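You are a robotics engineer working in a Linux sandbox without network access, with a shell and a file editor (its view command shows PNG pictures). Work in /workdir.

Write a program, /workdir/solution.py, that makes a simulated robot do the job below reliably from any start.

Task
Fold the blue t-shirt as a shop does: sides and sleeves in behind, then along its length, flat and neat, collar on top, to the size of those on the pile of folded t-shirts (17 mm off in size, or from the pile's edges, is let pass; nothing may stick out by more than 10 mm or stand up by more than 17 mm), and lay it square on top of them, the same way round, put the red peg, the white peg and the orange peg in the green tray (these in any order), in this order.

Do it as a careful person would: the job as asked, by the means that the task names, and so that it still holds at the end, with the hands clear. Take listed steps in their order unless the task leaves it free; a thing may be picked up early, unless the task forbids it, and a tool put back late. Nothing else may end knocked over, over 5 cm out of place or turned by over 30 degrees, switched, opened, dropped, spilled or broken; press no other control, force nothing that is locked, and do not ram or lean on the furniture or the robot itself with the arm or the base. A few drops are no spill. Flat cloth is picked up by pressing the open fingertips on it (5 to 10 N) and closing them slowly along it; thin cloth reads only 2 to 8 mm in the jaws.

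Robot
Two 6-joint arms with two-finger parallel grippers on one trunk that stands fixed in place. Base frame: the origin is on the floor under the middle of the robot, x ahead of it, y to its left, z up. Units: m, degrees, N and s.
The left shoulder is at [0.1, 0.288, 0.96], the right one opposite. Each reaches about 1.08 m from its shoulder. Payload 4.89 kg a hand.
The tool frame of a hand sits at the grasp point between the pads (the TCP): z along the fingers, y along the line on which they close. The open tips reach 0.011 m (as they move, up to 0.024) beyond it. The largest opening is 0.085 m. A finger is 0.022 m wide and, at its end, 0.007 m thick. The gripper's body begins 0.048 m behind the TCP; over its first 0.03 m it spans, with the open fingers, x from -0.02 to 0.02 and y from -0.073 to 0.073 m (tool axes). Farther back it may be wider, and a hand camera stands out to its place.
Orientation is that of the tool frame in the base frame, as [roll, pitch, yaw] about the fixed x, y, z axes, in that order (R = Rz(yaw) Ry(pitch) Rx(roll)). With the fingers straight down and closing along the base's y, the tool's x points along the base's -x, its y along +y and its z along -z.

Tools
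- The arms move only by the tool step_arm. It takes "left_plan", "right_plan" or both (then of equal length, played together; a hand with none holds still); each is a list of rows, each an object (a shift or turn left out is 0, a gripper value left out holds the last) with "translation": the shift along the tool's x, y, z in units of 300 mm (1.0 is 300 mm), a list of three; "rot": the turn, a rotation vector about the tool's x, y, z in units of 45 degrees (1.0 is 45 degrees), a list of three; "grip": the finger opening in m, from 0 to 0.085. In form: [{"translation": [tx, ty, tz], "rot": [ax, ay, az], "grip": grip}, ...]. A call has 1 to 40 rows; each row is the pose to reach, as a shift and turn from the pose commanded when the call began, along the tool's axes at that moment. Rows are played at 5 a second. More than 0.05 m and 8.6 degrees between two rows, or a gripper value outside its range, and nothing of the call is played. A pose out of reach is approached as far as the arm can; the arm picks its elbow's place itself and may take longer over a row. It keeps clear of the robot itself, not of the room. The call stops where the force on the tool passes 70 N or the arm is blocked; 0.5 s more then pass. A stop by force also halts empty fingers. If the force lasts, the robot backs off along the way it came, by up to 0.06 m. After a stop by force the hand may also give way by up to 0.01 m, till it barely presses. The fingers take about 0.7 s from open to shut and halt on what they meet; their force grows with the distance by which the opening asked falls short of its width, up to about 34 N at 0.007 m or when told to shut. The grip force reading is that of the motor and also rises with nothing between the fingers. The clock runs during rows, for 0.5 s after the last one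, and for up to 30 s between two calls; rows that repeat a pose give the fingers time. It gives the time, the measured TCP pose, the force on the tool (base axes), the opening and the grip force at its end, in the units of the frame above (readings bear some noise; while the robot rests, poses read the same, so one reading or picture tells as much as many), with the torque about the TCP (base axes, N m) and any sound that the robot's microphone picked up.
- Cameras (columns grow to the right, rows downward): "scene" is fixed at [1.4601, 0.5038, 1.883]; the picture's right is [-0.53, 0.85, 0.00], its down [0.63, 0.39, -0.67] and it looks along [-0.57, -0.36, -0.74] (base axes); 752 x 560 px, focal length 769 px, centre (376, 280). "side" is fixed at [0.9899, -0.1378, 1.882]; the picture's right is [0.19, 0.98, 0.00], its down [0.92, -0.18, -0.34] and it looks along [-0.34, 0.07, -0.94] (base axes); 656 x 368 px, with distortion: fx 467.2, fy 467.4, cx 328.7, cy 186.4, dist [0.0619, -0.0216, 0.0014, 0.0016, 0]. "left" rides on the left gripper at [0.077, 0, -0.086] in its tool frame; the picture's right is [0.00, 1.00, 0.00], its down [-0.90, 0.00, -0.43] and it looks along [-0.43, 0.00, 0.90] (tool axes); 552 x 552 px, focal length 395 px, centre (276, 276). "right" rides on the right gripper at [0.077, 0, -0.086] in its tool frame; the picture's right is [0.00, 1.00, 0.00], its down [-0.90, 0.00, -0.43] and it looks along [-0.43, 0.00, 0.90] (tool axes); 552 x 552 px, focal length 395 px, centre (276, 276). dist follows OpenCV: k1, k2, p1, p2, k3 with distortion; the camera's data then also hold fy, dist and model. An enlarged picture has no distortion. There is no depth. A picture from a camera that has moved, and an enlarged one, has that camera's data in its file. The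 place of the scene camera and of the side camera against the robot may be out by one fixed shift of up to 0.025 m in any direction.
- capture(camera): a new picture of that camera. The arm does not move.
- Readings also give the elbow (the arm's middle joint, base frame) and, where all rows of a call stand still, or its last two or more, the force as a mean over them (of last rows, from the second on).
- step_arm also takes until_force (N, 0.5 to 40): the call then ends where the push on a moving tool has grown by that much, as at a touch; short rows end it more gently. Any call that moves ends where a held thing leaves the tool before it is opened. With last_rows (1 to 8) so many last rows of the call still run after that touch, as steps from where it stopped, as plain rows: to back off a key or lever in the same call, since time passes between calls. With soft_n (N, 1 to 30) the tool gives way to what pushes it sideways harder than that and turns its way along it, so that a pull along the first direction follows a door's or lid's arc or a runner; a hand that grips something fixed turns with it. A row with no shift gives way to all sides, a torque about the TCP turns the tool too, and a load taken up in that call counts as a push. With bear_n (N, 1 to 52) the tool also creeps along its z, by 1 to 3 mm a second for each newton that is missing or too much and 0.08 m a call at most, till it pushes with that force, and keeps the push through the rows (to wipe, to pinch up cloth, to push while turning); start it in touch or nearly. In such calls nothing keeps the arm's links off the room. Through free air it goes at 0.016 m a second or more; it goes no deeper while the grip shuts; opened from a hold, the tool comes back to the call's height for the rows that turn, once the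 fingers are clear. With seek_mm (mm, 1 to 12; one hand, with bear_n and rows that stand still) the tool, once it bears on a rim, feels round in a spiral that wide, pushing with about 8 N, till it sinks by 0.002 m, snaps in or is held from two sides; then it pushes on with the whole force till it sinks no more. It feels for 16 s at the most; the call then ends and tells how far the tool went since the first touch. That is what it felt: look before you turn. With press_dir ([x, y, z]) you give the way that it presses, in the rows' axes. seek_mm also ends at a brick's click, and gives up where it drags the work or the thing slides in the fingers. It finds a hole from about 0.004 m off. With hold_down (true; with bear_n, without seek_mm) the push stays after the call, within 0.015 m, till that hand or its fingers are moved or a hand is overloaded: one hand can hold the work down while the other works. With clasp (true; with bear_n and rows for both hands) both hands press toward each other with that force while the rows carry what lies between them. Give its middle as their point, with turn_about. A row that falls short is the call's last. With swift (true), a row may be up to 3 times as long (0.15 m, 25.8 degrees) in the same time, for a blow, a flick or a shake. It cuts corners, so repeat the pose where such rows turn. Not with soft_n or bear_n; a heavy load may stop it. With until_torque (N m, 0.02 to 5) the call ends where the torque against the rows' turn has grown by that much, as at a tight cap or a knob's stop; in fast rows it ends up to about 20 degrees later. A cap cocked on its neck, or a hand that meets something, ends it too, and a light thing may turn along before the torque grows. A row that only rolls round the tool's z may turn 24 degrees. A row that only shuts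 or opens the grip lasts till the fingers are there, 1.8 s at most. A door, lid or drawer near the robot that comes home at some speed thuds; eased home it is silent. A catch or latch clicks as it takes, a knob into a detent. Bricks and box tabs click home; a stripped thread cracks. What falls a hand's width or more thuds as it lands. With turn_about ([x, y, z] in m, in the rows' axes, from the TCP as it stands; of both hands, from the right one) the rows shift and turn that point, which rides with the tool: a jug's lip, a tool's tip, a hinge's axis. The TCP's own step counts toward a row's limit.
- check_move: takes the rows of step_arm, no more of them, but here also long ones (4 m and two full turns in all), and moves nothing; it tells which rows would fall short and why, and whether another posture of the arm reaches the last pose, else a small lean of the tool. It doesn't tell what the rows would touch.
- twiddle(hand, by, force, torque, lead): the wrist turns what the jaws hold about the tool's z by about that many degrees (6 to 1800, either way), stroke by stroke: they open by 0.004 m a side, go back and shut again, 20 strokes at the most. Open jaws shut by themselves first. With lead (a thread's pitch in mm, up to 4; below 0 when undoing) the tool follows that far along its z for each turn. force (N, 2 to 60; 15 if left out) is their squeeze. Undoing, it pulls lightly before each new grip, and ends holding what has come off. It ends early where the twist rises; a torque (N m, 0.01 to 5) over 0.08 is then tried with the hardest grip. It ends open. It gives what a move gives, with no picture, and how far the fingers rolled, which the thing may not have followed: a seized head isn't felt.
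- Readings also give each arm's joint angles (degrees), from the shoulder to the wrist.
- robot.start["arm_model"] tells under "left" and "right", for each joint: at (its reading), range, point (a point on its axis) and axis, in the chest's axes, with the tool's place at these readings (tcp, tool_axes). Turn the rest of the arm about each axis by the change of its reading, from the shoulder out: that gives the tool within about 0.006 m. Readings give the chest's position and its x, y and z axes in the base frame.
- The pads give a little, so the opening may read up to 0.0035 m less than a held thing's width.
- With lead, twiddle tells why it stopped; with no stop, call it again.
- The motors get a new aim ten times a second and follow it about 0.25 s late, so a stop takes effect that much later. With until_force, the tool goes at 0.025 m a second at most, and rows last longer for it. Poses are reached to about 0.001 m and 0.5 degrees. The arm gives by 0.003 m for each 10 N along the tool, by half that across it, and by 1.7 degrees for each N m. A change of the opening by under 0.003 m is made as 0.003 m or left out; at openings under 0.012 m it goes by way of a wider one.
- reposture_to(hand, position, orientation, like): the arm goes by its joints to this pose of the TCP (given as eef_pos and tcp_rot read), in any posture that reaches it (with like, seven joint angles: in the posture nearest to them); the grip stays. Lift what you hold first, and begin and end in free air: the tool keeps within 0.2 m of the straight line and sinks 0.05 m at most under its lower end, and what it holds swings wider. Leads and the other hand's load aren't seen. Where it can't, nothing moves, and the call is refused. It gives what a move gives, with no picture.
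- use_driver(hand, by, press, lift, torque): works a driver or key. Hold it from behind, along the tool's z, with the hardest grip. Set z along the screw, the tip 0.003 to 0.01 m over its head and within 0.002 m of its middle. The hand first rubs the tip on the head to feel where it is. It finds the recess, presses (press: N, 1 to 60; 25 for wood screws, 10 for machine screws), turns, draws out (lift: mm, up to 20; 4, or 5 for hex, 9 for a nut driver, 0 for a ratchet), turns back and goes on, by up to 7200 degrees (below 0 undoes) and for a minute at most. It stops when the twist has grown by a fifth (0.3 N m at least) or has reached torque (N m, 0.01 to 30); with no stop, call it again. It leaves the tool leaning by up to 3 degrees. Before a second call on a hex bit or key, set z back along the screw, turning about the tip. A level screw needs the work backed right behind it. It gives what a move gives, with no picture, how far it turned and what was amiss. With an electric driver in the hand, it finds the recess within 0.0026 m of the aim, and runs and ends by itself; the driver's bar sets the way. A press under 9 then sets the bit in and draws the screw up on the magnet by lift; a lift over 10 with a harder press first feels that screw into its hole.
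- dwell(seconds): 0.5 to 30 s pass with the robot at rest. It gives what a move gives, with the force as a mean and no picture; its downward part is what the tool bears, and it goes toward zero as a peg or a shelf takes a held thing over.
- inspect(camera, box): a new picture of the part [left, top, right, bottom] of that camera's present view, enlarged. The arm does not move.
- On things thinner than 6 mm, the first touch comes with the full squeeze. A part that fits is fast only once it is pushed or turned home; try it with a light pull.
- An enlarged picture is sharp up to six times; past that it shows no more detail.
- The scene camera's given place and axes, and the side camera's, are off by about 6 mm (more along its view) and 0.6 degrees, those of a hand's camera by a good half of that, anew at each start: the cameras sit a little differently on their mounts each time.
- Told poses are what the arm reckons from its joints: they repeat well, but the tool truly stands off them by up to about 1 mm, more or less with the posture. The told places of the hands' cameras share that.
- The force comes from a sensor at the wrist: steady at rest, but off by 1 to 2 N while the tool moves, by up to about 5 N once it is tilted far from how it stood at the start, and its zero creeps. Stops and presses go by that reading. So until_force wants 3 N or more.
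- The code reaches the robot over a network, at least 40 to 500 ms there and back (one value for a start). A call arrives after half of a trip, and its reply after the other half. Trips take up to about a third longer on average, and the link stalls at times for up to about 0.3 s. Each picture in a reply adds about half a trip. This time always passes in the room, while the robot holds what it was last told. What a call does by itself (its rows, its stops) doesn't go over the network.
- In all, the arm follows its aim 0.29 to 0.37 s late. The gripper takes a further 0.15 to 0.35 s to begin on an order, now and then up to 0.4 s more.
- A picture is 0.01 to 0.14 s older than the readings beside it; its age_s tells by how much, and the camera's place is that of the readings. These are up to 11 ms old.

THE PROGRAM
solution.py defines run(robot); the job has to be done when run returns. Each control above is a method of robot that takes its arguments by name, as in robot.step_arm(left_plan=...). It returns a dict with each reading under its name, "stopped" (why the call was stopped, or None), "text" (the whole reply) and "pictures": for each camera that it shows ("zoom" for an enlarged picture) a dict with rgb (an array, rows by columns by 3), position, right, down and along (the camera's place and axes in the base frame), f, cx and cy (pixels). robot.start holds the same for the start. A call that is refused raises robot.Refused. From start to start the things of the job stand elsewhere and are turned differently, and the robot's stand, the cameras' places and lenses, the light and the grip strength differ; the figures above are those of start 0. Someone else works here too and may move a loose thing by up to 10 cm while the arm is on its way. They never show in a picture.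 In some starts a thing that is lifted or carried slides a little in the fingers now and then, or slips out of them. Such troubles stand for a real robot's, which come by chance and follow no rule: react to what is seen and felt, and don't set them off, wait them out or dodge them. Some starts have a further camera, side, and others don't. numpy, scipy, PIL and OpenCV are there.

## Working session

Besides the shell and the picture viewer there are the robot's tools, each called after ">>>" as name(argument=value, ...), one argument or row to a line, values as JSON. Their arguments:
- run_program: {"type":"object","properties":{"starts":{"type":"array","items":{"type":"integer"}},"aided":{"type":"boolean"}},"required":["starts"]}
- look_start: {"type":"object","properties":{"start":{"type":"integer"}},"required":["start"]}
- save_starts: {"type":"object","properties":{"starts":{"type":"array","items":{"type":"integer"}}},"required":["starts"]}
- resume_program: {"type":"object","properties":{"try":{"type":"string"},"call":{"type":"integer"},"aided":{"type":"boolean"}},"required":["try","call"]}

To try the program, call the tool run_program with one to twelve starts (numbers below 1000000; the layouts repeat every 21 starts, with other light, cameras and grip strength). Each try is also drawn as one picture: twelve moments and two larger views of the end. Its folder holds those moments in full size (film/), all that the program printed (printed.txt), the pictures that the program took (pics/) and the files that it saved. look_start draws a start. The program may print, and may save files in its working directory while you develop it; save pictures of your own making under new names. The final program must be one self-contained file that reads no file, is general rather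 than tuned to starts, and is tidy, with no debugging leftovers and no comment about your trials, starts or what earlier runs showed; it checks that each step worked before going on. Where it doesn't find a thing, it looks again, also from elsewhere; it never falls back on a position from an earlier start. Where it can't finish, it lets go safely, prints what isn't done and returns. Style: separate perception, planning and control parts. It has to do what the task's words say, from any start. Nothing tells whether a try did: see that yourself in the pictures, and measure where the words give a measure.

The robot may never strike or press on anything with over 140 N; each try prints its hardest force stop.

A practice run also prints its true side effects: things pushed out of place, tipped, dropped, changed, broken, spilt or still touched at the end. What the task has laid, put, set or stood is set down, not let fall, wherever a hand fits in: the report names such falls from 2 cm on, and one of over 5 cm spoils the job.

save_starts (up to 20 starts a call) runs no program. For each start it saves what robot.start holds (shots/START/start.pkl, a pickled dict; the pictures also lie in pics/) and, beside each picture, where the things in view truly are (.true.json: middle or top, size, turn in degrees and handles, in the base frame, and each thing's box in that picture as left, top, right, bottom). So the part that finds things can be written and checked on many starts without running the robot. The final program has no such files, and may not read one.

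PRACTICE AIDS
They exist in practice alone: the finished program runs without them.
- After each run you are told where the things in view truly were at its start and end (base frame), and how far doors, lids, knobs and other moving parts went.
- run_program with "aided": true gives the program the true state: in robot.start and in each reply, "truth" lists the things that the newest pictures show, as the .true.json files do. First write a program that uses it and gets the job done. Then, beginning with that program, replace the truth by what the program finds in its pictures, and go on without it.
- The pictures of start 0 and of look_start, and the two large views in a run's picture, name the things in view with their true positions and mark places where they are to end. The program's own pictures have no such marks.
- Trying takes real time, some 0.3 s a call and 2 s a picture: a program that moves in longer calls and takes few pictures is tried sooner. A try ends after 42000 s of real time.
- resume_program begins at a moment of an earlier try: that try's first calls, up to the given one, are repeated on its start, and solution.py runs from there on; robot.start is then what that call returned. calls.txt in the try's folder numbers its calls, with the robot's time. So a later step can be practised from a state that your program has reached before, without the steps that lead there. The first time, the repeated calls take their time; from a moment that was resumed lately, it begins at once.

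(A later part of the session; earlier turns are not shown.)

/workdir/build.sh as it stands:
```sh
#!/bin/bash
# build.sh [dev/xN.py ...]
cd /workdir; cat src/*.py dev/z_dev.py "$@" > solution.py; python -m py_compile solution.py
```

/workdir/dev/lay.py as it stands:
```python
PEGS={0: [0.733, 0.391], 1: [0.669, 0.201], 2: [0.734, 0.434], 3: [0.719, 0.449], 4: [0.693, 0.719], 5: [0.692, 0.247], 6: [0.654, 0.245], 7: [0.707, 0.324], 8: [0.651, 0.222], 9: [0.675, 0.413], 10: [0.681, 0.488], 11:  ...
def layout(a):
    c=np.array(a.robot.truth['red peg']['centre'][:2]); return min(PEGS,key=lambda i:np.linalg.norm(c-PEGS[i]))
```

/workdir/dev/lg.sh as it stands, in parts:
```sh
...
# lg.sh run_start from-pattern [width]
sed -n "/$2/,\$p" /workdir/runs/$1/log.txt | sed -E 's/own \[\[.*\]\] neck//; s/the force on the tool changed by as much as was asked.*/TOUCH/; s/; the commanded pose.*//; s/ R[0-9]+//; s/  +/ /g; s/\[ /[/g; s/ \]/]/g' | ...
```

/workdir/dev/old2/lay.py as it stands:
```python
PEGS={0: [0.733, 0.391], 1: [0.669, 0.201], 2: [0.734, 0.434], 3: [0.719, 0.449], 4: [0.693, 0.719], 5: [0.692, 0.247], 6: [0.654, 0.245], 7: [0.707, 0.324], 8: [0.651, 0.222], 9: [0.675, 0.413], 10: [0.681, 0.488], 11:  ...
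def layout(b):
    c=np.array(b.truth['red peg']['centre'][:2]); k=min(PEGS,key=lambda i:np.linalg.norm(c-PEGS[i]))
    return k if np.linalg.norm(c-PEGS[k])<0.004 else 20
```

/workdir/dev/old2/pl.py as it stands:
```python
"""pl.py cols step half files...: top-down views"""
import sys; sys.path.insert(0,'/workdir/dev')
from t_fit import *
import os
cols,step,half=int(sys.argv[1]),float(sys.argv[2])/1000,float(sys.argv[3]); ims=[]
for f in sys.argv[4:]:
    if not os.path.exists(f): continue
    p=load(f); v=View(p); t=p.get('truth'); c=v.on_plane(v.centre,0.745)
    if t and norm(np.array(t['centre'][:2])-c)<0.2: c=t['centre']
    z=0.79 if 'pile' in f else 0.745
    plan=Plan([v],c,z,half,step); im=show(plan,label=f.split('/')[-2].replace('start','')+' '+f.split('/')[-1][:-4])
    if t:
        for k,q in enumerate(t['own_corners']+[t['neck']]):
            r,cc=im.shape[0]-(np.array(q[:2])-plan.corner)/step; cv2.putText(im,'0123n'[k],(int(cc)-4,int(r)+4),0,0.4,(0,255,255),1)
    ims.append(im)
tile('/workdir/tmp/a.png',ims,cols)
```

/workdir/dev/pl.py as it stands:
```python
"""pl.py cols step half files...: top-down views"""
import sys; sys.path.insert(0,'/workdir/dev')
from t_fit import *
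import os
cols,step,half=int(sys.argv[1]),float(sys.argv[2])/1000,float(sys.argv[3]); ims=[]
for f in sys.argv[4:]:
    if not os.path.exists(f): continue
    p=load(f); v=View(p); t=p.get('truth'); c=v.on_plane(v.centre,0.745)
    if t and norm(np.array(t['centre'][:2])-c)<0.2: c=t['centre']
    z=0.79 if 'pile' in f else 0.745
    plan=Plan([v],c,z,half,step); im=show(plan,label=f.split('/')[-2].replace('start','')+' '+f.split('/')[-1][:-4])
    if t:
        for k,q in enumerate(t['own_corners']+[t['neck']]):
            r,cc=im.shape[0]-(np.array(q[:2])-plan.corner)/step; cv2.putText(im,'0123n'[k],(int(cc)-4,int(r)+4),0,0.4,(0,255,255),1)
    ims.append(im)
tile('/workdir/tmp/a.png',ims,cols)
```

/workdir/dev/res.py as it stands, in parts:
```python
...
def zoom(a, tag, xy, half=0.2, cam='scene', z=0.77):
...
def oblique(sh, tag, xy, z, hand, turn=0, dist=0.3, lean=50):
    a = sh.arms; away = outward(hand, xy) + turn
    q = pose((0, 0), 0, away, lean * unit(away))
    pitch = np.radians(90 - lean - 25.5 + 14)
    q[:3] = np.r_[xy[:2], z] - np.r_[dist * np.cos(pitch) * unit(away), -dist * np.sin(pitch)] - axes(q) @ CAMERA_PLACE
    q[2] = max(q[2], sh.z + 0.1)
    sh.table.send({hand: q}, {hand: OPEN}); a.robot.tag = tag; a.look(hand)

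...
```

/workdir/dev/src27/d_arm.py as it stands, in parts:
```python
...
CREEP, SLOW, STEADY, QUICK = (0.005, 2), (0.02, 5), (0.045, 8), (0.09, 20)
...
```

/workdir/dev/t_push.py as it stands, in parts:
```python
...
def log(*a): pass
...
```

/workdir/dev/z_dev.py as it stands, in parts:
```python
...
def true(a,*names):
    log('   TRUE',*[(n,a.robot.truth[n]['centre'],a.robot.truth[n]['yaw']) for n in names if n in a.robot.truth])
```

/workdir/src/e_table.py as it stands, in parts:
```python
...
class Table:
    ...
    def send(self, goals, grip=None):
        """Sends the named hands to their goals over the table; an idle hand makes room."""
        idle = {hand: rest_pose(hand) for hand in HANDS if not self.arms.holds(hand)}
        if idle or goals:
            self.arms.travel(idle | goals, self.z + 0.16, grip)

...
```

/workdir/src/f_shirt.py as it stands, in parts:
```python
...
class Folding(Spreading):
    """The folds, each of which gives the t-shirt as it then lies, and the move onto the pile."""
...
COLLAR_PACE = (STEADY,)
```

```bash
cd /workdir && cat > dev/x8.py <<'EOF'

_run = run
_stack = Folding.check_stack
def check_stack(s):
    s.table.send({}); zoom(s.arms, 'on', s.table.pile.origin, z=0.8); true(s.arms, 'folded red t-shirt', 'folded white t-shirt')
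    try: _stack(s)
    finally: oblique(s, 'obl', s.table.pile.origin, 0.8, 'right')
Folding.check_stack = check_stack
_spied = spied
def spied(robot):
    global CUFF_HOLD, COLLAR_PACE, SLACK
    a = _spied(robot)
    try: n = layout(a)
    except KeyError: n = int(abs(robot.start['left_eef_pos'][0]) * 1e4)
    k = [0, 1, 3, 4, 5, 9, 11, 12, 13, 14, 17, 19].index(n) if n in [0, 1, 3, 4, 5, 9, 11, 12, 13, 14, 17, 19] else n
    CUFF_HOLD = np.array([[-0.018, 0], [-0.03, 0.022], [-0.042, 0.04]][k % 3]); COLLAR_PACE = [(STEADY,), (QUICK,)][k // 3 % 2]
    SLACK = 0.02
    log('VARIANT', n, CUFF_HOLD, COLLAR_PACE)
    return a
EOF
./build.sh dev/lay.py dev/res.py dev/x8.py
```

```text
(no output)
```

>>> run_program(
  starts=[42,43,45,46,47,51,53,54,55,56,59,61],
  aided=true,
)

```text
start 42: the program ran to its end; ended at 629 s after 325 calls; force stops 0; side effects: none; picture: runs/028_start42/film.png
truly, at the start (base frame, m): blue t-shirt middle [0.955, 0.29, 0.775], its own corners (two of the hem, then the upper outer ends) [[1.0, 0.264, 0.747], [0.935, 0.277, 0.747], [0.867, 0.279, 0.747], [1.024, 0.32, 0.747]], the middle of its top edge [0.902, 0.311, 0.768], 20% lying open; red peg middle [0.733, 0.391, 0.748], turned -5.0 degrees; peg dish top [0.73, -0.54, 0.744], turned -90.0 degrees; white peg middle [0.71, 0.256, 0.748], turned -8.0 degrees; orange peg middle [0.808, 0.061, 0.748], turned 2.0 degrees
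truly, at the end (base frame, m): blue t-shirt middle [1.011, -0.418, 0.794], its own corners (two of the hem, then the upper outer ends) [[1.092, -0.431, 0.79], [1.073, -0.465, 0.792], [1.062, -0.382, 0.797], [1.08, -0.425, 0.792]], the middle of its top edge [1.13, -0.445, 0.783], 28% lying open; red peg middle [0.76, -0.539, 0.752], turned -90.0 degrees; peg dish top [0.731, -0.54, 0.744], turned -90.0 degrees; white peg middle [0.705, -0.537, 0.752], turned -90.0 degrees; orange peg middle [0.734, -0.539, 0.752], turned -92.0 degrees; green tray middle [0.731, -0.54, 0.757], turned -90.0 degrees

start 43: the program ran to its end; ended at 532 s after 293 calls; force stops 0; side effects: none; picture: runs/028_start43/film.png
truly, at the start (base frame, m): blue t-shirt middle [0.91, 0.085, 0.775], its own corners (two of the hem, then the upper outer ends) [[0.962, 0.08, 0.747], [0.897, 0.066, 0.747], [0.834, 0.04, 0.747], [0.961, 0.141, 0.747]], the middle of its top edge [0.853, 0.083, 0.768], 20% lying open; red peg middle [0.669, 0.201, 0.748], turned 158.0 degrees; peg dish top [0.68, -0.74, 0.744], turned -90.0 degrees; white peg middle [0.656, 0.079, 0.748], turned -20.0 degrees; orange peg middle [0.666, 0.008, 0.748], turned -10.0 degrees
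truly, at the end (base frame, m): blue t-shirt middle [0.936, -0.625, 0.795], its own corners (two of the hem, then the upper outer ends) [[0.991, -0.6, 0.789], [1.019, -0.639, 0.79], [0.976, -0.597, 0.806], [0.964, -0.569, 0.79]], the middle of its top edge [1.047, -0.583, 0.783], 28% lying open; red peg middle [0.709, -0.739, 0.752], turned 90.0 degrees; peg dish top [0.681, -0.74, 0.744], turned -90.0 degrees; white peg middle [0.655, -0.738, 0.752], turned -90.0 degrees; orange peg middle [0.684, -0.738, 0.752], turned -88.0 degrees; green tray middle [0.681, -0.74, 0.757], turned -90.0 degrees

start 45: the program ran to its end; ended at 598 s after 293 calls; force stops 0; side effects: none; picture: runs/028_start45/film.png
truly, at the start (base frame, m): blue t-shirt middle [0.968, 0.371, 0.775], its own corners (two of the hem, then the upper outer ends) [[1.013, 0.345, 0.747], [0.949, 0.359, 0.747], [0.88, 0.361, 0.747], [1.037, 0.401, 0.747]], the middle of its top edge [0.915, 0.392, 0.768], 20% lying open; red peg middle [0.719, 0.449, 0.748], turned -3.0 degrees; peg dish top [0.73, -0.44, 0.744], turned -90.0 degrees; white peg middle [0.699, 0.401, 0.748], turned 3.0 degrees; orange peg middle [0.743, 0.192, 0.748], turned -125.0 degrees
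truly, at the end (base frame, m): blue t-shirt middle [0.968, -0.408, 0.794], its own corners (two of the hem, then the upper outer ends) [[1.013, -0.35, 0.79], [1.044, -0.404, 0.791], [0.972, -0.343, 0.802], [1.001, -0.327, 0.796]], the middle of its top edge [1.071, -0.34, 0.782], 30% lying open; red peg middle [0.755, -0.438, 0.752], turned -90.0 degrees; peg dish top [0.729, -0.44, 0.744], turned -90.0 degrees; white peg middle [0.7, -0.44, 0.752], turned -90.0 degrees; orange peg middle [0.728, -0.438, 0.752], turned 90.0 degrees; green tray middle [0.729, -0.44, 0.757], turned -90.0 degrees

start 46: the program ran to its end; ended at 609 s after 275 calls; force stops 0; side effects: none; picture: runs/028_start46/film.png
truly, at the start (base frame, m): blue t-shirt middle [0.905, 0.592, 0.775], its own corners (two of the hem, then the upper outer ends) [[0.952, 0.569, 0.747], [0.887, 0.578, 0.747], [0.819, 0.576, 0.747], [0.973, 0.625, 0.747]], the middle of its top edge [0.851, 0.609, 0.768], 21% lying open; red peg middle [0.693, 0.719, 0.748], turned 66.0 degrees; peg dish top [0.68, -0.19, 0.744], turned -90.0 degrees; white peg middle [0.665, 0.61, 0.748], turned 17.0 degrees; orange peg middle [0.707, 0.486, 0.748], turned -101.0 degrees
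truly, at the end (base frame, m): blue t-shirt middle [0.937, -0.067, 0.793], its own corners (two of the hem, then the upper outer ends) [[1.016, -0.03, 0.792], [1.015, -0.065, 0.789], [0.975, -0.009, 0.804], [0.918, 0.023, 0.788]], the middle of its top edge [1.038, -0.013, 0.786], 28% lying open; red peg middle [0.704, -0.205, 0.752], turned -86.0 degrees; peg dish top [0.679, -0.208, 0.744], turned -86.0 degrees; white peg middle [0.648, -0.21, 0.752], turned -86.0 degrees; orange peg middle [0.677, -0.207, 0.752], turned 94.0 degrees

start 47: the program ran to its end; ended at 554 s after 300 calls; force stops 0; side effects: none; picture: runs/028_start47/film.png
truly, at the start (base frame, m): blue t-shirt middle [0.872, 0.066, 0.775], its own corners (two of the hem, then the upper outer ends) [[0.92, 0.046, 0.747], [0.854, 0.052, 0.747], [0.786, 0.046, 0.747], [0.938, 0.103, 0.747]], the middle of its top edge [0.817, 0.082, 0.768], 20% lying open; red peg middle [0.692, 0.246, 0.748], turned 32.0 degrees; peg dish top [0.68, -0.69, 0.744], turned -90.0 degrees; white peg middle [0.658, 0.099, 0.748], turned -5.0 degrees; orange peg middle [0.691, 0.001, 0.748], turned -102.0 degrees; wicker basket middle [0.873, 0.061, 0.775], turned -1.0 degrees
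truly, at the end (base frame, m): blue t-shirt middle [0.918, -0.599, 0.794], its own corners (two of the hem, then the upper outer ends) [[0.992, -0.6, 0.791], [0.973, -0.644, 0.796], [0.969, -0.546, 0.797], [0.984, -0.594, 0.794]], the middle of its top edge [1.034, -0.636, 0.783], 28% lying open; red peg middle [0.697, -0.701, 0.752], turned -90.0 degrees; peg dish top [0.675, -0.69, 0.744], turned -90.0 degrees; white peg middle [0.642, -0.702, 0.752], turned -90.0 degrees; orange peg middle [0.669, -0.703, 0.752], turned 91.0 degrees; green tray middle [0.675, -0.69, 0.757], turned -90.0 degrees

start 51: the program ran to its end; ended at 633 s after 331 calls; force stops 0; side effects: none; picture: runs/028_start51/film.png
truly, at the start (base frame, m): blue t-shirt middle [0.905, 0.298, 0.775], its own corners (two of the hem, then the upper outer ends) [[0.95, 0.272, 0.747], [0.885, 0.285, 0.747], [0.817, 0.288, 0.747], [0.974, 0.327, 0.747]], the middle of its top edge [0.852, 0.319, 0.768], 20% lying open; red peg middle [0.675, 0.413, 0.748], turned -71.0 degrees; peg dish top [0.68, -0.49, 0.744], turned -90.0 degrees; white peg middle [0.664, 0.321, 0.748], turned 6.0 degrees; orange peg middle [0.662, 0.113, 0.748], turned -89.0 degrees
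truly, at the end (base frame, m): blue t-shirt middle [0.902, -0.408, 0.794], its own corners (two of the hem, then the upper outer ends) [[0.991, -0.405, 0.792], [0.974, -0.452, 0.791], [0.963, -0.397, 0.803], [0.944, -0.346, 0.791]], the middle of its top edge [1.015, -0.427, 0.783], 27% lying open; red peg middle [0.702, -0.492, 0.752], turned -90.0 degrees; peg dish top [0.677, -0.49, 0.744], turned -90.0 degrees; white peg middle [0.647, -0.495, 0.752], turned -90.0 degrees; orange peg middle [0.677, -0.491, 0.753], turned -94.0 degrees; green tray middle [0.677, -0.49, 0.757], turned -90.0 degrees
Not done: folding the t-shirt onto the pile; the t-shirt does not lie square on the pile.

start 53: the program ran to its end; ended at 603 s after 276 calls; force stops 0; side effects: none; picture: runs/028_start53/film.png
truly, at the start (base frame, m): blue t-shirt middle [0.95, 0.536, 0.775], its own corners (two of the hem, then the upper outer ends) [[0.995, 0.51, 0.747], [0.93, 0.524, 0.747], [0.862, 0.527, 0.747], [1.02, 0.564, 0.747]], the middle of its top edge [0.897, 0.558, 0.768], 20% lying open; red peg middle [0.715, 0.6, 0.748], turned -18.0 degrees; peg dish top [0.73, -0.24, 0.744], turned -90.0 degrees; white peg middle [0.696, 0.542, 0.748], turned 0.0 degrees; orange peg middle [0.717, 0.467, 0.748], turned -79.0 degrees
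truly, at the end (base frame, m): blue t-shirt middle [0.952, -0.197, 0.794], its own corners (two of the hem, then the upper outer ends) [[1.017, -0.139, 0.786], [1.034, -0.199, 0.788], [0.977, -0.129, 0.803], [1.004, -0.204, 0.788]], the middle of its top edge [1.044, -0.123, 0.783], 29% lying open; red peg middle [0.771, -0.272, 0.752], turned -83.0 degrees; peg dish top [0.742, -0.271, 0.744], turned -83.0 degrees; white peg middle [0.715, -0.279, 0.752], turned -83.0 degrees; orange peg middle [0.744, -0.272, 0.752], turned -83.0 degrees
Not done: folding the t-shirt onto the pile; the t-shirt does not lie square on the pile.

start 54: the program ran to its end; ended at 877 s after 430 calls; force stops 0; side effects: none; picture: runs/028_start54/film.png
truly, at the start (base frame, m): blue t-shirt middle [0.896, 0.055, 0.775], its own corners (two of the hem, then the upper outer ends) [[0.943, 0.033, 0.747], [0.878, 0.041, 0.747], [0.81, 0.038, 0.747], [0.962, 0.09, 0.747]], the middle of its top edge [0.841, 0.072, 0.768], 21% lying open; red peg middle [0.742, 0.236, 0.748], turned 20.0 degrees; peg dish top [0.68, -0.74, 0.744], turned -90.0 degrees; white peg middle [0.683, 0.124, 0.748], turned -101.0 degrees; orange peg middle [0.784, -0.164, 0.748], turned 38.0 degrees
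truly, at the end (base frame, m): blue t-shirt middle [0.877, -0.605, 0.793], its own corners (two of the hem, then the upper outer ends) [[0.942, -0.563, 0.791], [0.941, -0.63, 0.788], [0.922, -0.546, 0.804], [0.941, -0.6, 0.787]], the middle of its top edge [1.008, -0.609, 0.782], 29% lying open; red peg middle [0.639, -0.645, 0.748], turned -9.0 degrees; peg dish top [0.678, -0.74, 0.744], turned -90.0 degrees; white peg middle [0.649, -0.747, 0.752], turned 91.0 degrees; orange peg middle [0.676, -0.743, 0.752], turned -90.0 degrees; green tray middle [0.678, -0.74, 0.757], turned -90.0 degrees
Not done: putting the red peg in the tray; the red peg could not be moved.

start 55: the program ran to its end; ended at 883 s after 482 calls; force stops 0; side effects: none; picture: runs/028_start55/film.png
truly, at the start (base frame, m): blue t-shirt middle [0.901, 0.025, 0.775], its own corners (two of the hem, then the upper outer ends) [[0.947, 0.001, 0.747], [0.882, 0.011, 0.747], [0.814, 0.011, 0.747], [0.969, 0.057, 0.747]], the middle of its top edge [0.847, 0.044, 0.768], 20% lying open; red peg middle [0.694, 0.081, 0.748], turned 74.0 degrees; peg dish top [0.68, -0.79, 0.744], turned -90.0 degrees; white peg middle [0.667, -0.006, 0.748], turned -12.0 degrees; orange peg middle [0.679, -0.102, 0.748], turned 159.0 degrees
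truly, at the end (base frame, m): blue t-shirt middle [0.711, -0.089, 0.75], its own corners (two of the hem, then the upper outer ends) [[0.62, -0.305, 0.745], [0.887, -0.26, 0.742], [0.754, -0.054, 0.755], [0.694, 0.021, 0.78]], the middle of its top edge [0.721, 0.101, 0.742], 54% lying open; red peg middle [0.706, -0.793, 0.752], turned -90.0 degrees; peg dish top [0.68, -0.79, 0.744], turned -90.0 degrees; white peg middle [0.651, -0.79, 0.753], turned -90.0 degrees; orange peg middle [0.676, -0.792, 0.752], turned 96.0 degrees; green tray middle [0.68, -0.79, 0.757], turned -90.0 degrees
Not done: folding the t-shirt onto the pile; the t-shirt could not be folded.

start 56: the program ran to its end; ended at 893 s after 421 calls; force stops 0; side effects: none; picture: runs/028_start56/film.png
truly, at the start (base frame, m): blue t-shirt middle [0.91, 0.088, 0.775], its own corners (two of the hem, then the upper outer ends) [[0.958, 0.069, 0.747], [0.892, 0.074, 0.747], [0.824, 0.067, 0.747], [0.975, 0.127, 0.747]], the middle of its top edge [0.855, 0.103, 0.768], 20% lying open; red peg middle [0.676, 0.232, 0.748], turned 69.0 degrees; peg dish top [0.68, -0.74, 0.744], turned -90.0 degrees; white peg middle [0.654, 0.05, 0.748], turned 11.0 degrees; orange peg middle [0.742, -0.118, 0.748], turned -107.0 degrees; wicker basket middle [0.911, 0.083, 0.775], turned 0.0 degrees
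truly, at the end (base frame, m): blue t-shirt middle [0.678, -0.122, 0.748], its own corners (two of the hem, then the upper outer ends) [[0.606, 0.137, 0.746], [0.788, -0.044, 0.752], [0.764, -0.197, 0.747], [0.784, -0.092, 0.748]], the middle of its top edge [0.648, -0.298, 0.742], 45% lying open; red peg middle [0.707, -0.744, 0.752], turned -90.0 degrees; peg dish top [0.679, -0.74, 0.744], turned -90.0 degrees; white peg middle [0.651, -0.741, 0.752], turned -90.0 degrees; orange peg middle [0.681, -0.741, 0.753], turned 92.0 degrees; green tray middle [0.679, -0.74, 0.757], turned -90.0 degrees
Not done: folding the t-shirt onto the pile; the t-shirt could not be folded.

start 59: the program ran to its end; ended at 683 s after 379 calls; force stops 0; side effects: none; picture: runs/028_start59/film.png
truly, at the start (base frame, m): blue t-shirt middle [0.897, 0.342, 0.775], its own corners (two of the hem, then the upper outer ends) [[0.948, 0.329, 0.747], [0.882, 0.324, 0.747], [0.816, 0.309, 0.747], [0.956, 0.389, 0.747]], the middle of its top edge [0.841, 0.348, 0.768], 20% lying open; red peg middle [0.654, 0.402, 0.748], turned -11.0 degrees; peg dish top [0.68, -0.49, 0.744], turned -90.0 degrees; white peg middle [0.65, 0.263, 0.748], turned 30.0 degrees; orange peg middle [0.73, 0.083, 0.748], turned -49.0 degrees
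truly, at the end (base frame, m): blue t-shirt middle [0.992, -0.522, 0.794], its own corners (two of the hem, then the upper outer ends) [[1.048, -0.49, 0.791], [1.042, -0.582, 0.788], [1.039, -0.464, 0.809], [1.06, -0.5, 0.784]], the middle of its top edge [1.123, -0.536, 0.776], 30% lying open; red peg middle [0.71, -0.49, 0.752], turned -90.0 degrees; peg dish top [0.68, -0.49, 0.744], turned -90.0 degrees; white peg middle [0.654, -0.493, 0.753], turned -90.0 degrees; orange peg middle [0.68, -0.49, 0.752], turned -91.0 degrees; green tray middle [0.68, -0.49, 0.757], turned -90.0 degrees

start 61: the program ran to its end; ended at 528 s after 280 calls; force stops 0; side effects: none; picture: runs/028_start61/film.png
truly, at the start (base frame, m): blue t-shirt middle [0.903, 0.049, 0.775], its own corners (two of the hem, then the upper outer ends) [[0.953, 0.033, 0.747], [0.887, 0.033, 0.747], [0.82, 0.021, 0.747], [0.965, 0.092, 0.747]], the middle of its top edge [0.847, 0.059, 0.768], 20% lying open; red peg middle [0.671, 0.146, 0.748], turned -78.0 degrees; peg dish top [0.68, -0.79, 0.744], turned -90.0 degrees; white peg middle [0.667, 0.01, 0.748], turned -6.0 degrees; orange peg middle [0.653, -0.075, 0.748], turned 91.0 degrees; wicker basket middle [0.905, 0.044, 0.775], turned 5.0 degrees
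truly, at the end (base frame, m): blue t-shirt middle [0.919, -0.687, 0.794], its own corners (two of the hem, then the upper outer ends) [[0.983, -0.711, 0.789], [0.977, -0.735, 0.798], [0.983, -0.647, 0.802], [0.99, -0.692, 0.792]], the middle of its top edge [1.016, -0.74, 0.783], 26% lying open; red peg middle [0.705, -0.792, 0.752], turned 90.0 degrees; peg dish top [0.679, -0.79, 0.744], turned -90.0 degrees; white peg middle [0.65, -0.791, 0.752], turned -90.0 degrees; orange peg middle [0.679, -0.793, 0.752], turned -92.0 degrees; green tray middle [0.679, -0.79, 0.757], turned -90.0 degrees
Not done: folding the t-shirt onto the pile; the t-shirt does not lie square on the pile.
```

```bash
cd /workdir; for s in 42 43 45 46 47 51 53 54 55 56 59 61; do echo "== $s $(grep -c state runs/028_start$s/log.txt) states, R$(grep -oE ' R[0-9]+' runs/028_start$s/log.txt | tail -1)"; grep -E 'VARIANT|folded \[|relief|off \[|TROUBLE|NOT DONE|near \[' runs/028_start$s/log.txt | sed -E 's/sides.*//; s/  +/ /g' | uniq | cut -c1-110 | tr '\n' ';' ; echo; done
```

```text
== 42 4 states, R R3787
VARIANT 0 [-0.018 0. ] ((0.045, 8),); near [-0.087 -0.087 -0.086 -0.086 -0.086] corner [0.156 0.439]; folded [0.731 0.074] 276.0 [0.175 0.439] ; folded [ 0.749 -0.054] 456.9 [0.176 0.232] ; folded [0.756 0.062] 263.2 [0.179 0.229] ; folded [0.756 0.063] 267.0 [0.179 0.229] ; relief [0.025 0.03 0.036 0.041 0.042]; relief [0.024 0.029 0.033 0.035 0.036]; folded [0.756 0.063] 267.0 [0.179 0.23 ] ; relief [0.018 0.025 0.029 0.032 0.033]; folded [ 0.751 -0.202] 266.5 [0.18 0.228] ; off [0.003 0.004] 0.7611045947419939;
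== 43 4 states, R R3227
VARIANT 1 [-0.03 0.022] ((0.045, 8),); near [-0.093 -0.091 -0.094 -0.096 -0.094] corner [0.15 0.428]; folded [ 0.712 -0.104] 270.7 [0.176 0.428] ; folded [ 0.713 -0.237] 451.5 [0.177 0.222] ; folded [0.718 0.061] 264.6 [0.177 0.22 ] ; folded [0.714 0.061] 267.1 [0.177 0.221] ; relief [0.02 0.028 0.036 0.041 0.041]; relief [0.02 0.028 0.035 0.039 0.039]; relief [0.019 0.026 0.032 0.036 0.036]; folded [0.714 0.061] 267.1 [0.178 0.228] ; relief [0.016 0.023 0.03 0.032 0.032]; folded [ 0.709 -0.21 ] 264.7 [0.182 0.221] ; off [0.002 0.008] -0.7230451177231885;
== 45 3 states, R R3576
VARIANT 3 [-0.042 0.04 ] ((0.045, 8),); near [-0.084 -0.085 -0.086 -0.085 -0.086] corner [0.156 0.431]; folded [0.763 0.074] 270.8 [0.178 0.425] ; folded [ 0.763 -0.063] 453.3 [0.189 0.236] ; folded [0.762 0.064] 264.1 [0.178 0.227] ; folded [0.76 0.065] 267.7 [0.178 0.228] ; relief [0.012 0.018 0.025 0.027 0.029]; folded [0.76 0.065] 267.7 [0.179 0.228] ; relief [0.024 0.029 0.035 0.037 0.037]; folded [ 0.749 -0.202] 268.2 [0.187 0.234] ; off [-0.005 0.004] 1.6533017640204548;
== 46 4 states, R R3755
VARIANT 4 [-0.018 0. ] ((0.09, 20),); near [-0.099 -0.099 -0.101 -0.1 -0.1 ] corner [0.157 0.436]; folded [0.704 0.141] 271.0 [0.174 0.432] ; folded [0.707 0.01 ] 451.7 [0.179 0.22 ] ; folded [0.715 0.297] 265.6 [0.181 0.22 ] ; folded [0.71 0.296] 269.6 [0.179 0.221] ; relief [0.02 0.028 0.036 0.039 0.039]; relief [0.022 0.028 0.035 0.037 0.038]; folded [0.71 0.297] 269.4 [0.18 0.22] ; relief [0.021 0.027 0.034 0.038 0.038]; folded [0.715 0.03 ] 268.8 [0.18 0.225] ; off [0.002 0.008] 0.23062273053068338;
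== 47 5 states, R R3166
VARIANT 5 [-0.03 0.022] ((0.09, 20),); near [-0.086 -0.086 -0.089 -0.09 -0.092] corner [0.155 0.443]; folded [ 0.671 -0.096] 277.9 [0.168 0.441] ; folded [ 0.696 -0.224] 459.5 [0.168 0.22 ] ; folded [0.697 0.065] 268.0 [0.166 0.232] ; relief [0.025 0.03 0.035 0.037 0.058]; folded [0.697 0.065] 268.0 [0.166 0.232] ; relief [0.024 0.032 0.035 0.037 0.037]; folded [ 0.69 -0.205] 263.2 [0.172 0.235] ; off [-0.006 0.01 ] -0.8196031763159226;
== 51 2 states, R R3532
VARIANT 9 [-0.042 0.04 ] ((0.09, 20),); near [-0.1 -0.095 -0.093 -0.09 -0.09 ] corner [0.157 0.436]; folded [0.685 0.079] 276.5 [0.175 0.434] ; folded [ 0.701 -0.049] 457.8 [0.174 0.222] ; folded [0.698 0.058] 263.2 [0.178 0.225] ; folded [0.705 0.062] 268.7 [0.178 0.226] ; relief [0.022 0.028 0.033 0.037 0.037]; folded [0.705 0.061] 268.7 [0.178 0.225] ; relief [0.018 0.023 0.029 0.034 0.034]; folded [ 0.705 -0.21 ] 262.6 [0.18 0.217] ; off [0. 0.015] -0.68626785282828;NOT DONE folding the t-shirt onto the pile the t-shirt does not lie square on the pile;
== 53 6 states, R R4164
VARIANT 11 [-0.018 0. ] ((0.045, 8),); near [-0.085 -0.086 -0.086 -0.085 -0.084] corner [0.157 0.427]; folded [0.733 0.082] 276.8 [0.172 0.431] ; folded [ 0.755 -0.047] 458.4 [0.18 0.224] ; folded [0.756 0.239] 268.3 [0.178 0.222] ; relief [0.016 0.023 0.028 0.036 0.036]; relief [0.015 0.021 0.026 0.029 0.03 ]; folded [0.757 0.239] 269.0 [0.178 0.222] ; relief [0.019 0.024 0.03 0.036 0.036]; folded [ 0.758 -0.035] 269.3 [0.182 0.221] ; off [-0. 0.008] 2.9883226222119674;NOT DONE folding the t-shirt onto the pile the t-shirt does not lie square on the pile;
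== 54 8 states, R R4748
VARIANT 12 [-0.03 0.022] ((0.045, 8),); near [-0.079 -0.082 -0.085 -0.086 -0.089] corner [0.154 0.428]; folded [ 0.7 -0.106] 270.9 [0.176 0.428] ; folded [ 0.707 -0.251] 451.5 [0.18 0.232] ; folded [0.705 0.059] 266.3 [0.182 0.235] ; relief [0.016 0.022 0.028 0.033 0.033]; relief [0.016 0.022 0.028 0.031 0.032]; folded [0.705 0.06 ] 266.7 [0.183 0.235] ; relief [0.01 0.016 0.024 0.028 0.028]; folded [ 0.689 -0.216] 262.0 [0.183 0.236] ; off [0.002 0.007] -1.8889168321165926;NOT DONE putting the red peg in the tray the red peg could not be moved;
== 55 14 states, R R6515
VARIANT 13 [-0.042 0.04 ] ((0.045, 8),); near [-0.087 -0.086 -0.088 -0.09 -0.092] corner [0.154 0.437]; folded [ 0.707 -0.101] 270.3 [0.176 0.428] ; folded [ 0.739 -0.307] 429.8 [0.209 0.216] ;TROUBLE the t-shirt is not folded to size;NOT DONE folding the t-shirt onto the pile the t-shirt could not be folded;
== 56 14 states, R R6126
VARIANT 14 [-0.018 0. ] ((0.09, 20),);NOT DONE folding the t-shirt onto the pile the t-shirt could not be folded;
== 59 8 states, R R4158
VARIANT 17 [-0.03 0.022] ((0.09, 20),); near [-0.075 -0.079 -0.083 -0.086 -0.092] corner [0.156 0.422];TROUBLE the first side is not folded straight; near [-0.08 -0.087 -0.09 -0.093 -0.099] corner [0.155 0.422]; folded [0.696 0.073] 270.9 [0.182 0.417] ; folded [ 0.702 -0.078] 453.2 [0.183 0.24 ] ; folded [0.713 0.057] 252.7 [0.178 0.236] ; folded [0.709 0.06 ] 265.2 [0.18 0.239] ; folded [0.709 0.062] 267.6 [0.179 0.238] ; relief [0.013 0.023 0.03 0.032 0.032]; folded [0.709 0.062] 267.6 [0.179 0.239] ; relief [0.017 0.026 0.032 0.036 0.037]; folded [ 0.713 -0.204] 264.1 [0.183 0.238] ; off [0.004 0.005] -0.42633312877825347;
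== 61 3 states, R R3490
VARIANT 19 [-0.042 0.04 ] ((0.09, 20),); near [-0.096 -0.095 -0.096 -0.095 -0.097] corner [0.154 0.423]; folded [ 0.702 -0.095] 269.1 [0.172 0.434] ; folded [ 0.708 -0.228] 451.5 [0.172 0.228] ; folded [0.706 0.062] 267.1 [0.166 0.217] ; relief [0.014 0.023 0.031 0.034 0.043]; relief [0.014 0.023 0.028 0.031 0.031]; folded [0.707 0.062] 267.0 [0.167 0.218] ; relief [0.024 0.031 0.036 0.038 0.038]; folded [ 0.694 -0.212] 263.9 [0.176 0.223] ; off [-0.002 0.018] -0.9428969954263948;NOT DONE folding the t-shirt onto the pile the t-shirt does not lie square on the pile;
```

```bash
cd /workdir && F=""; for s in 42 43 45 46 47 51 53 54 59 61; do F="$F $(ls runs/028_start$s/v*_pile.png | grep -v the_ | tail -1)"; done; python dev/pl.py 5 0.85 0.17 $F
```

```text
(no output)
```

View /workdir/tmp/a.png

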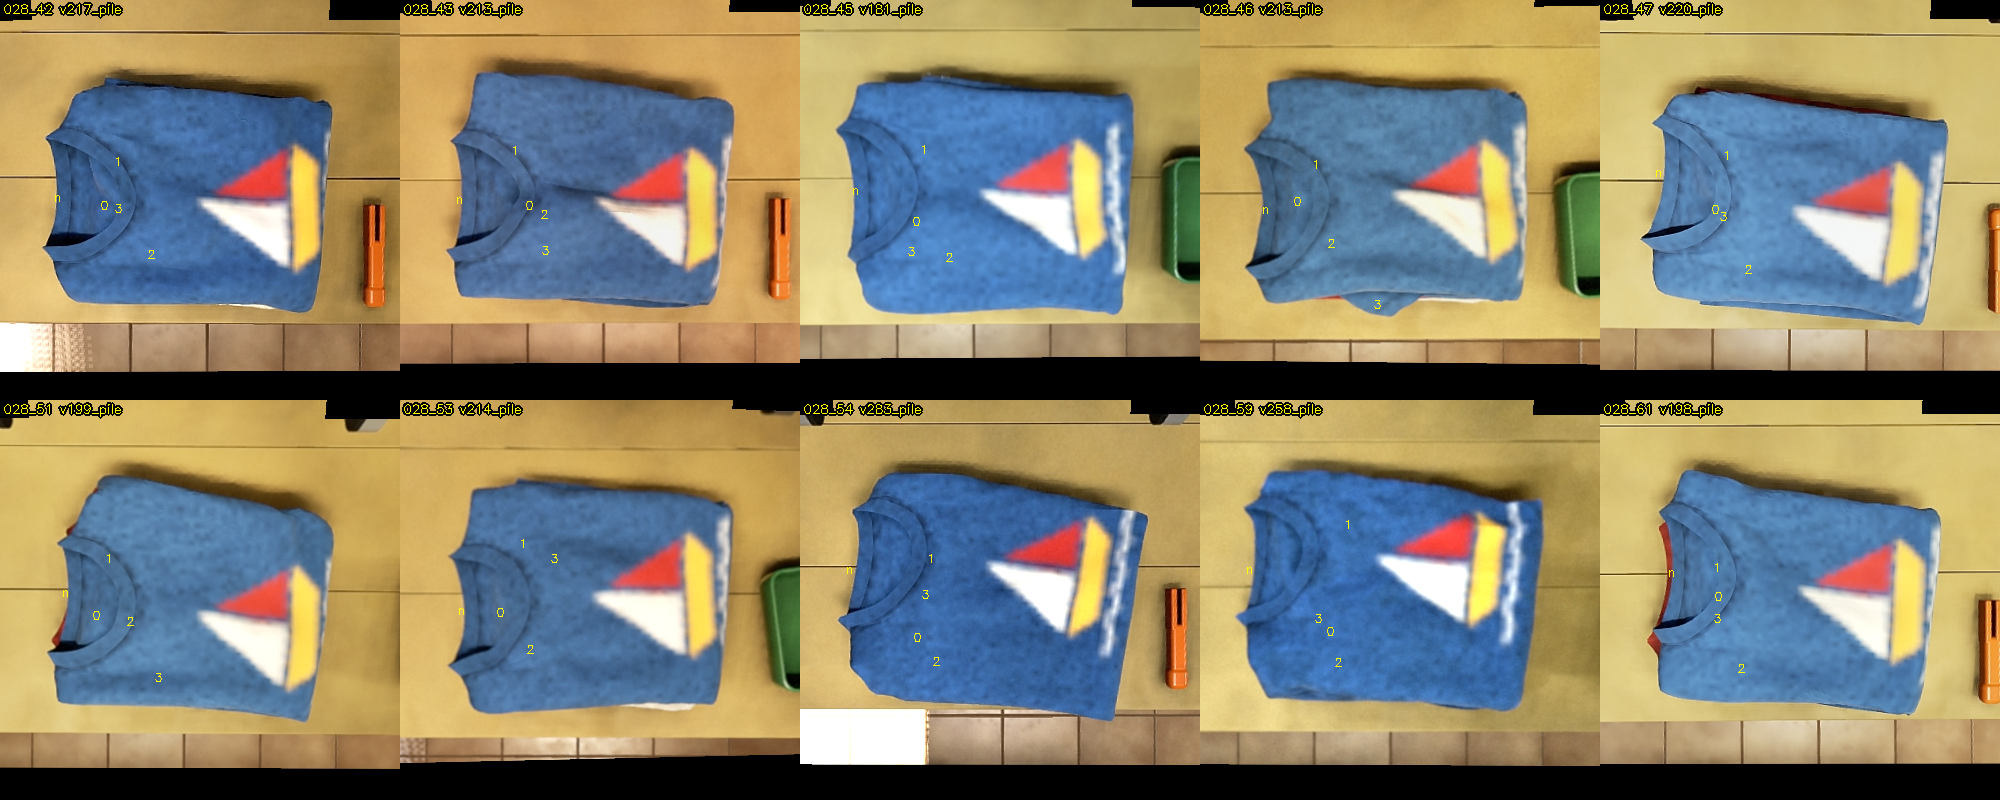

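```bash
cd /workdir && ls && wc -l src/*.py
```

```text
__pycache__
build.sh
dev
pics
runs
shots
solution.py
src
start0
tmp
  147 src/a_geo.py
  484 src/b_see.py
  233 src/c_plan.py
  119 src/d_arm.py
  271 src/e_table.py
  423 src/f_shirt.py
   22 src/g_run.py
 1699 total
```

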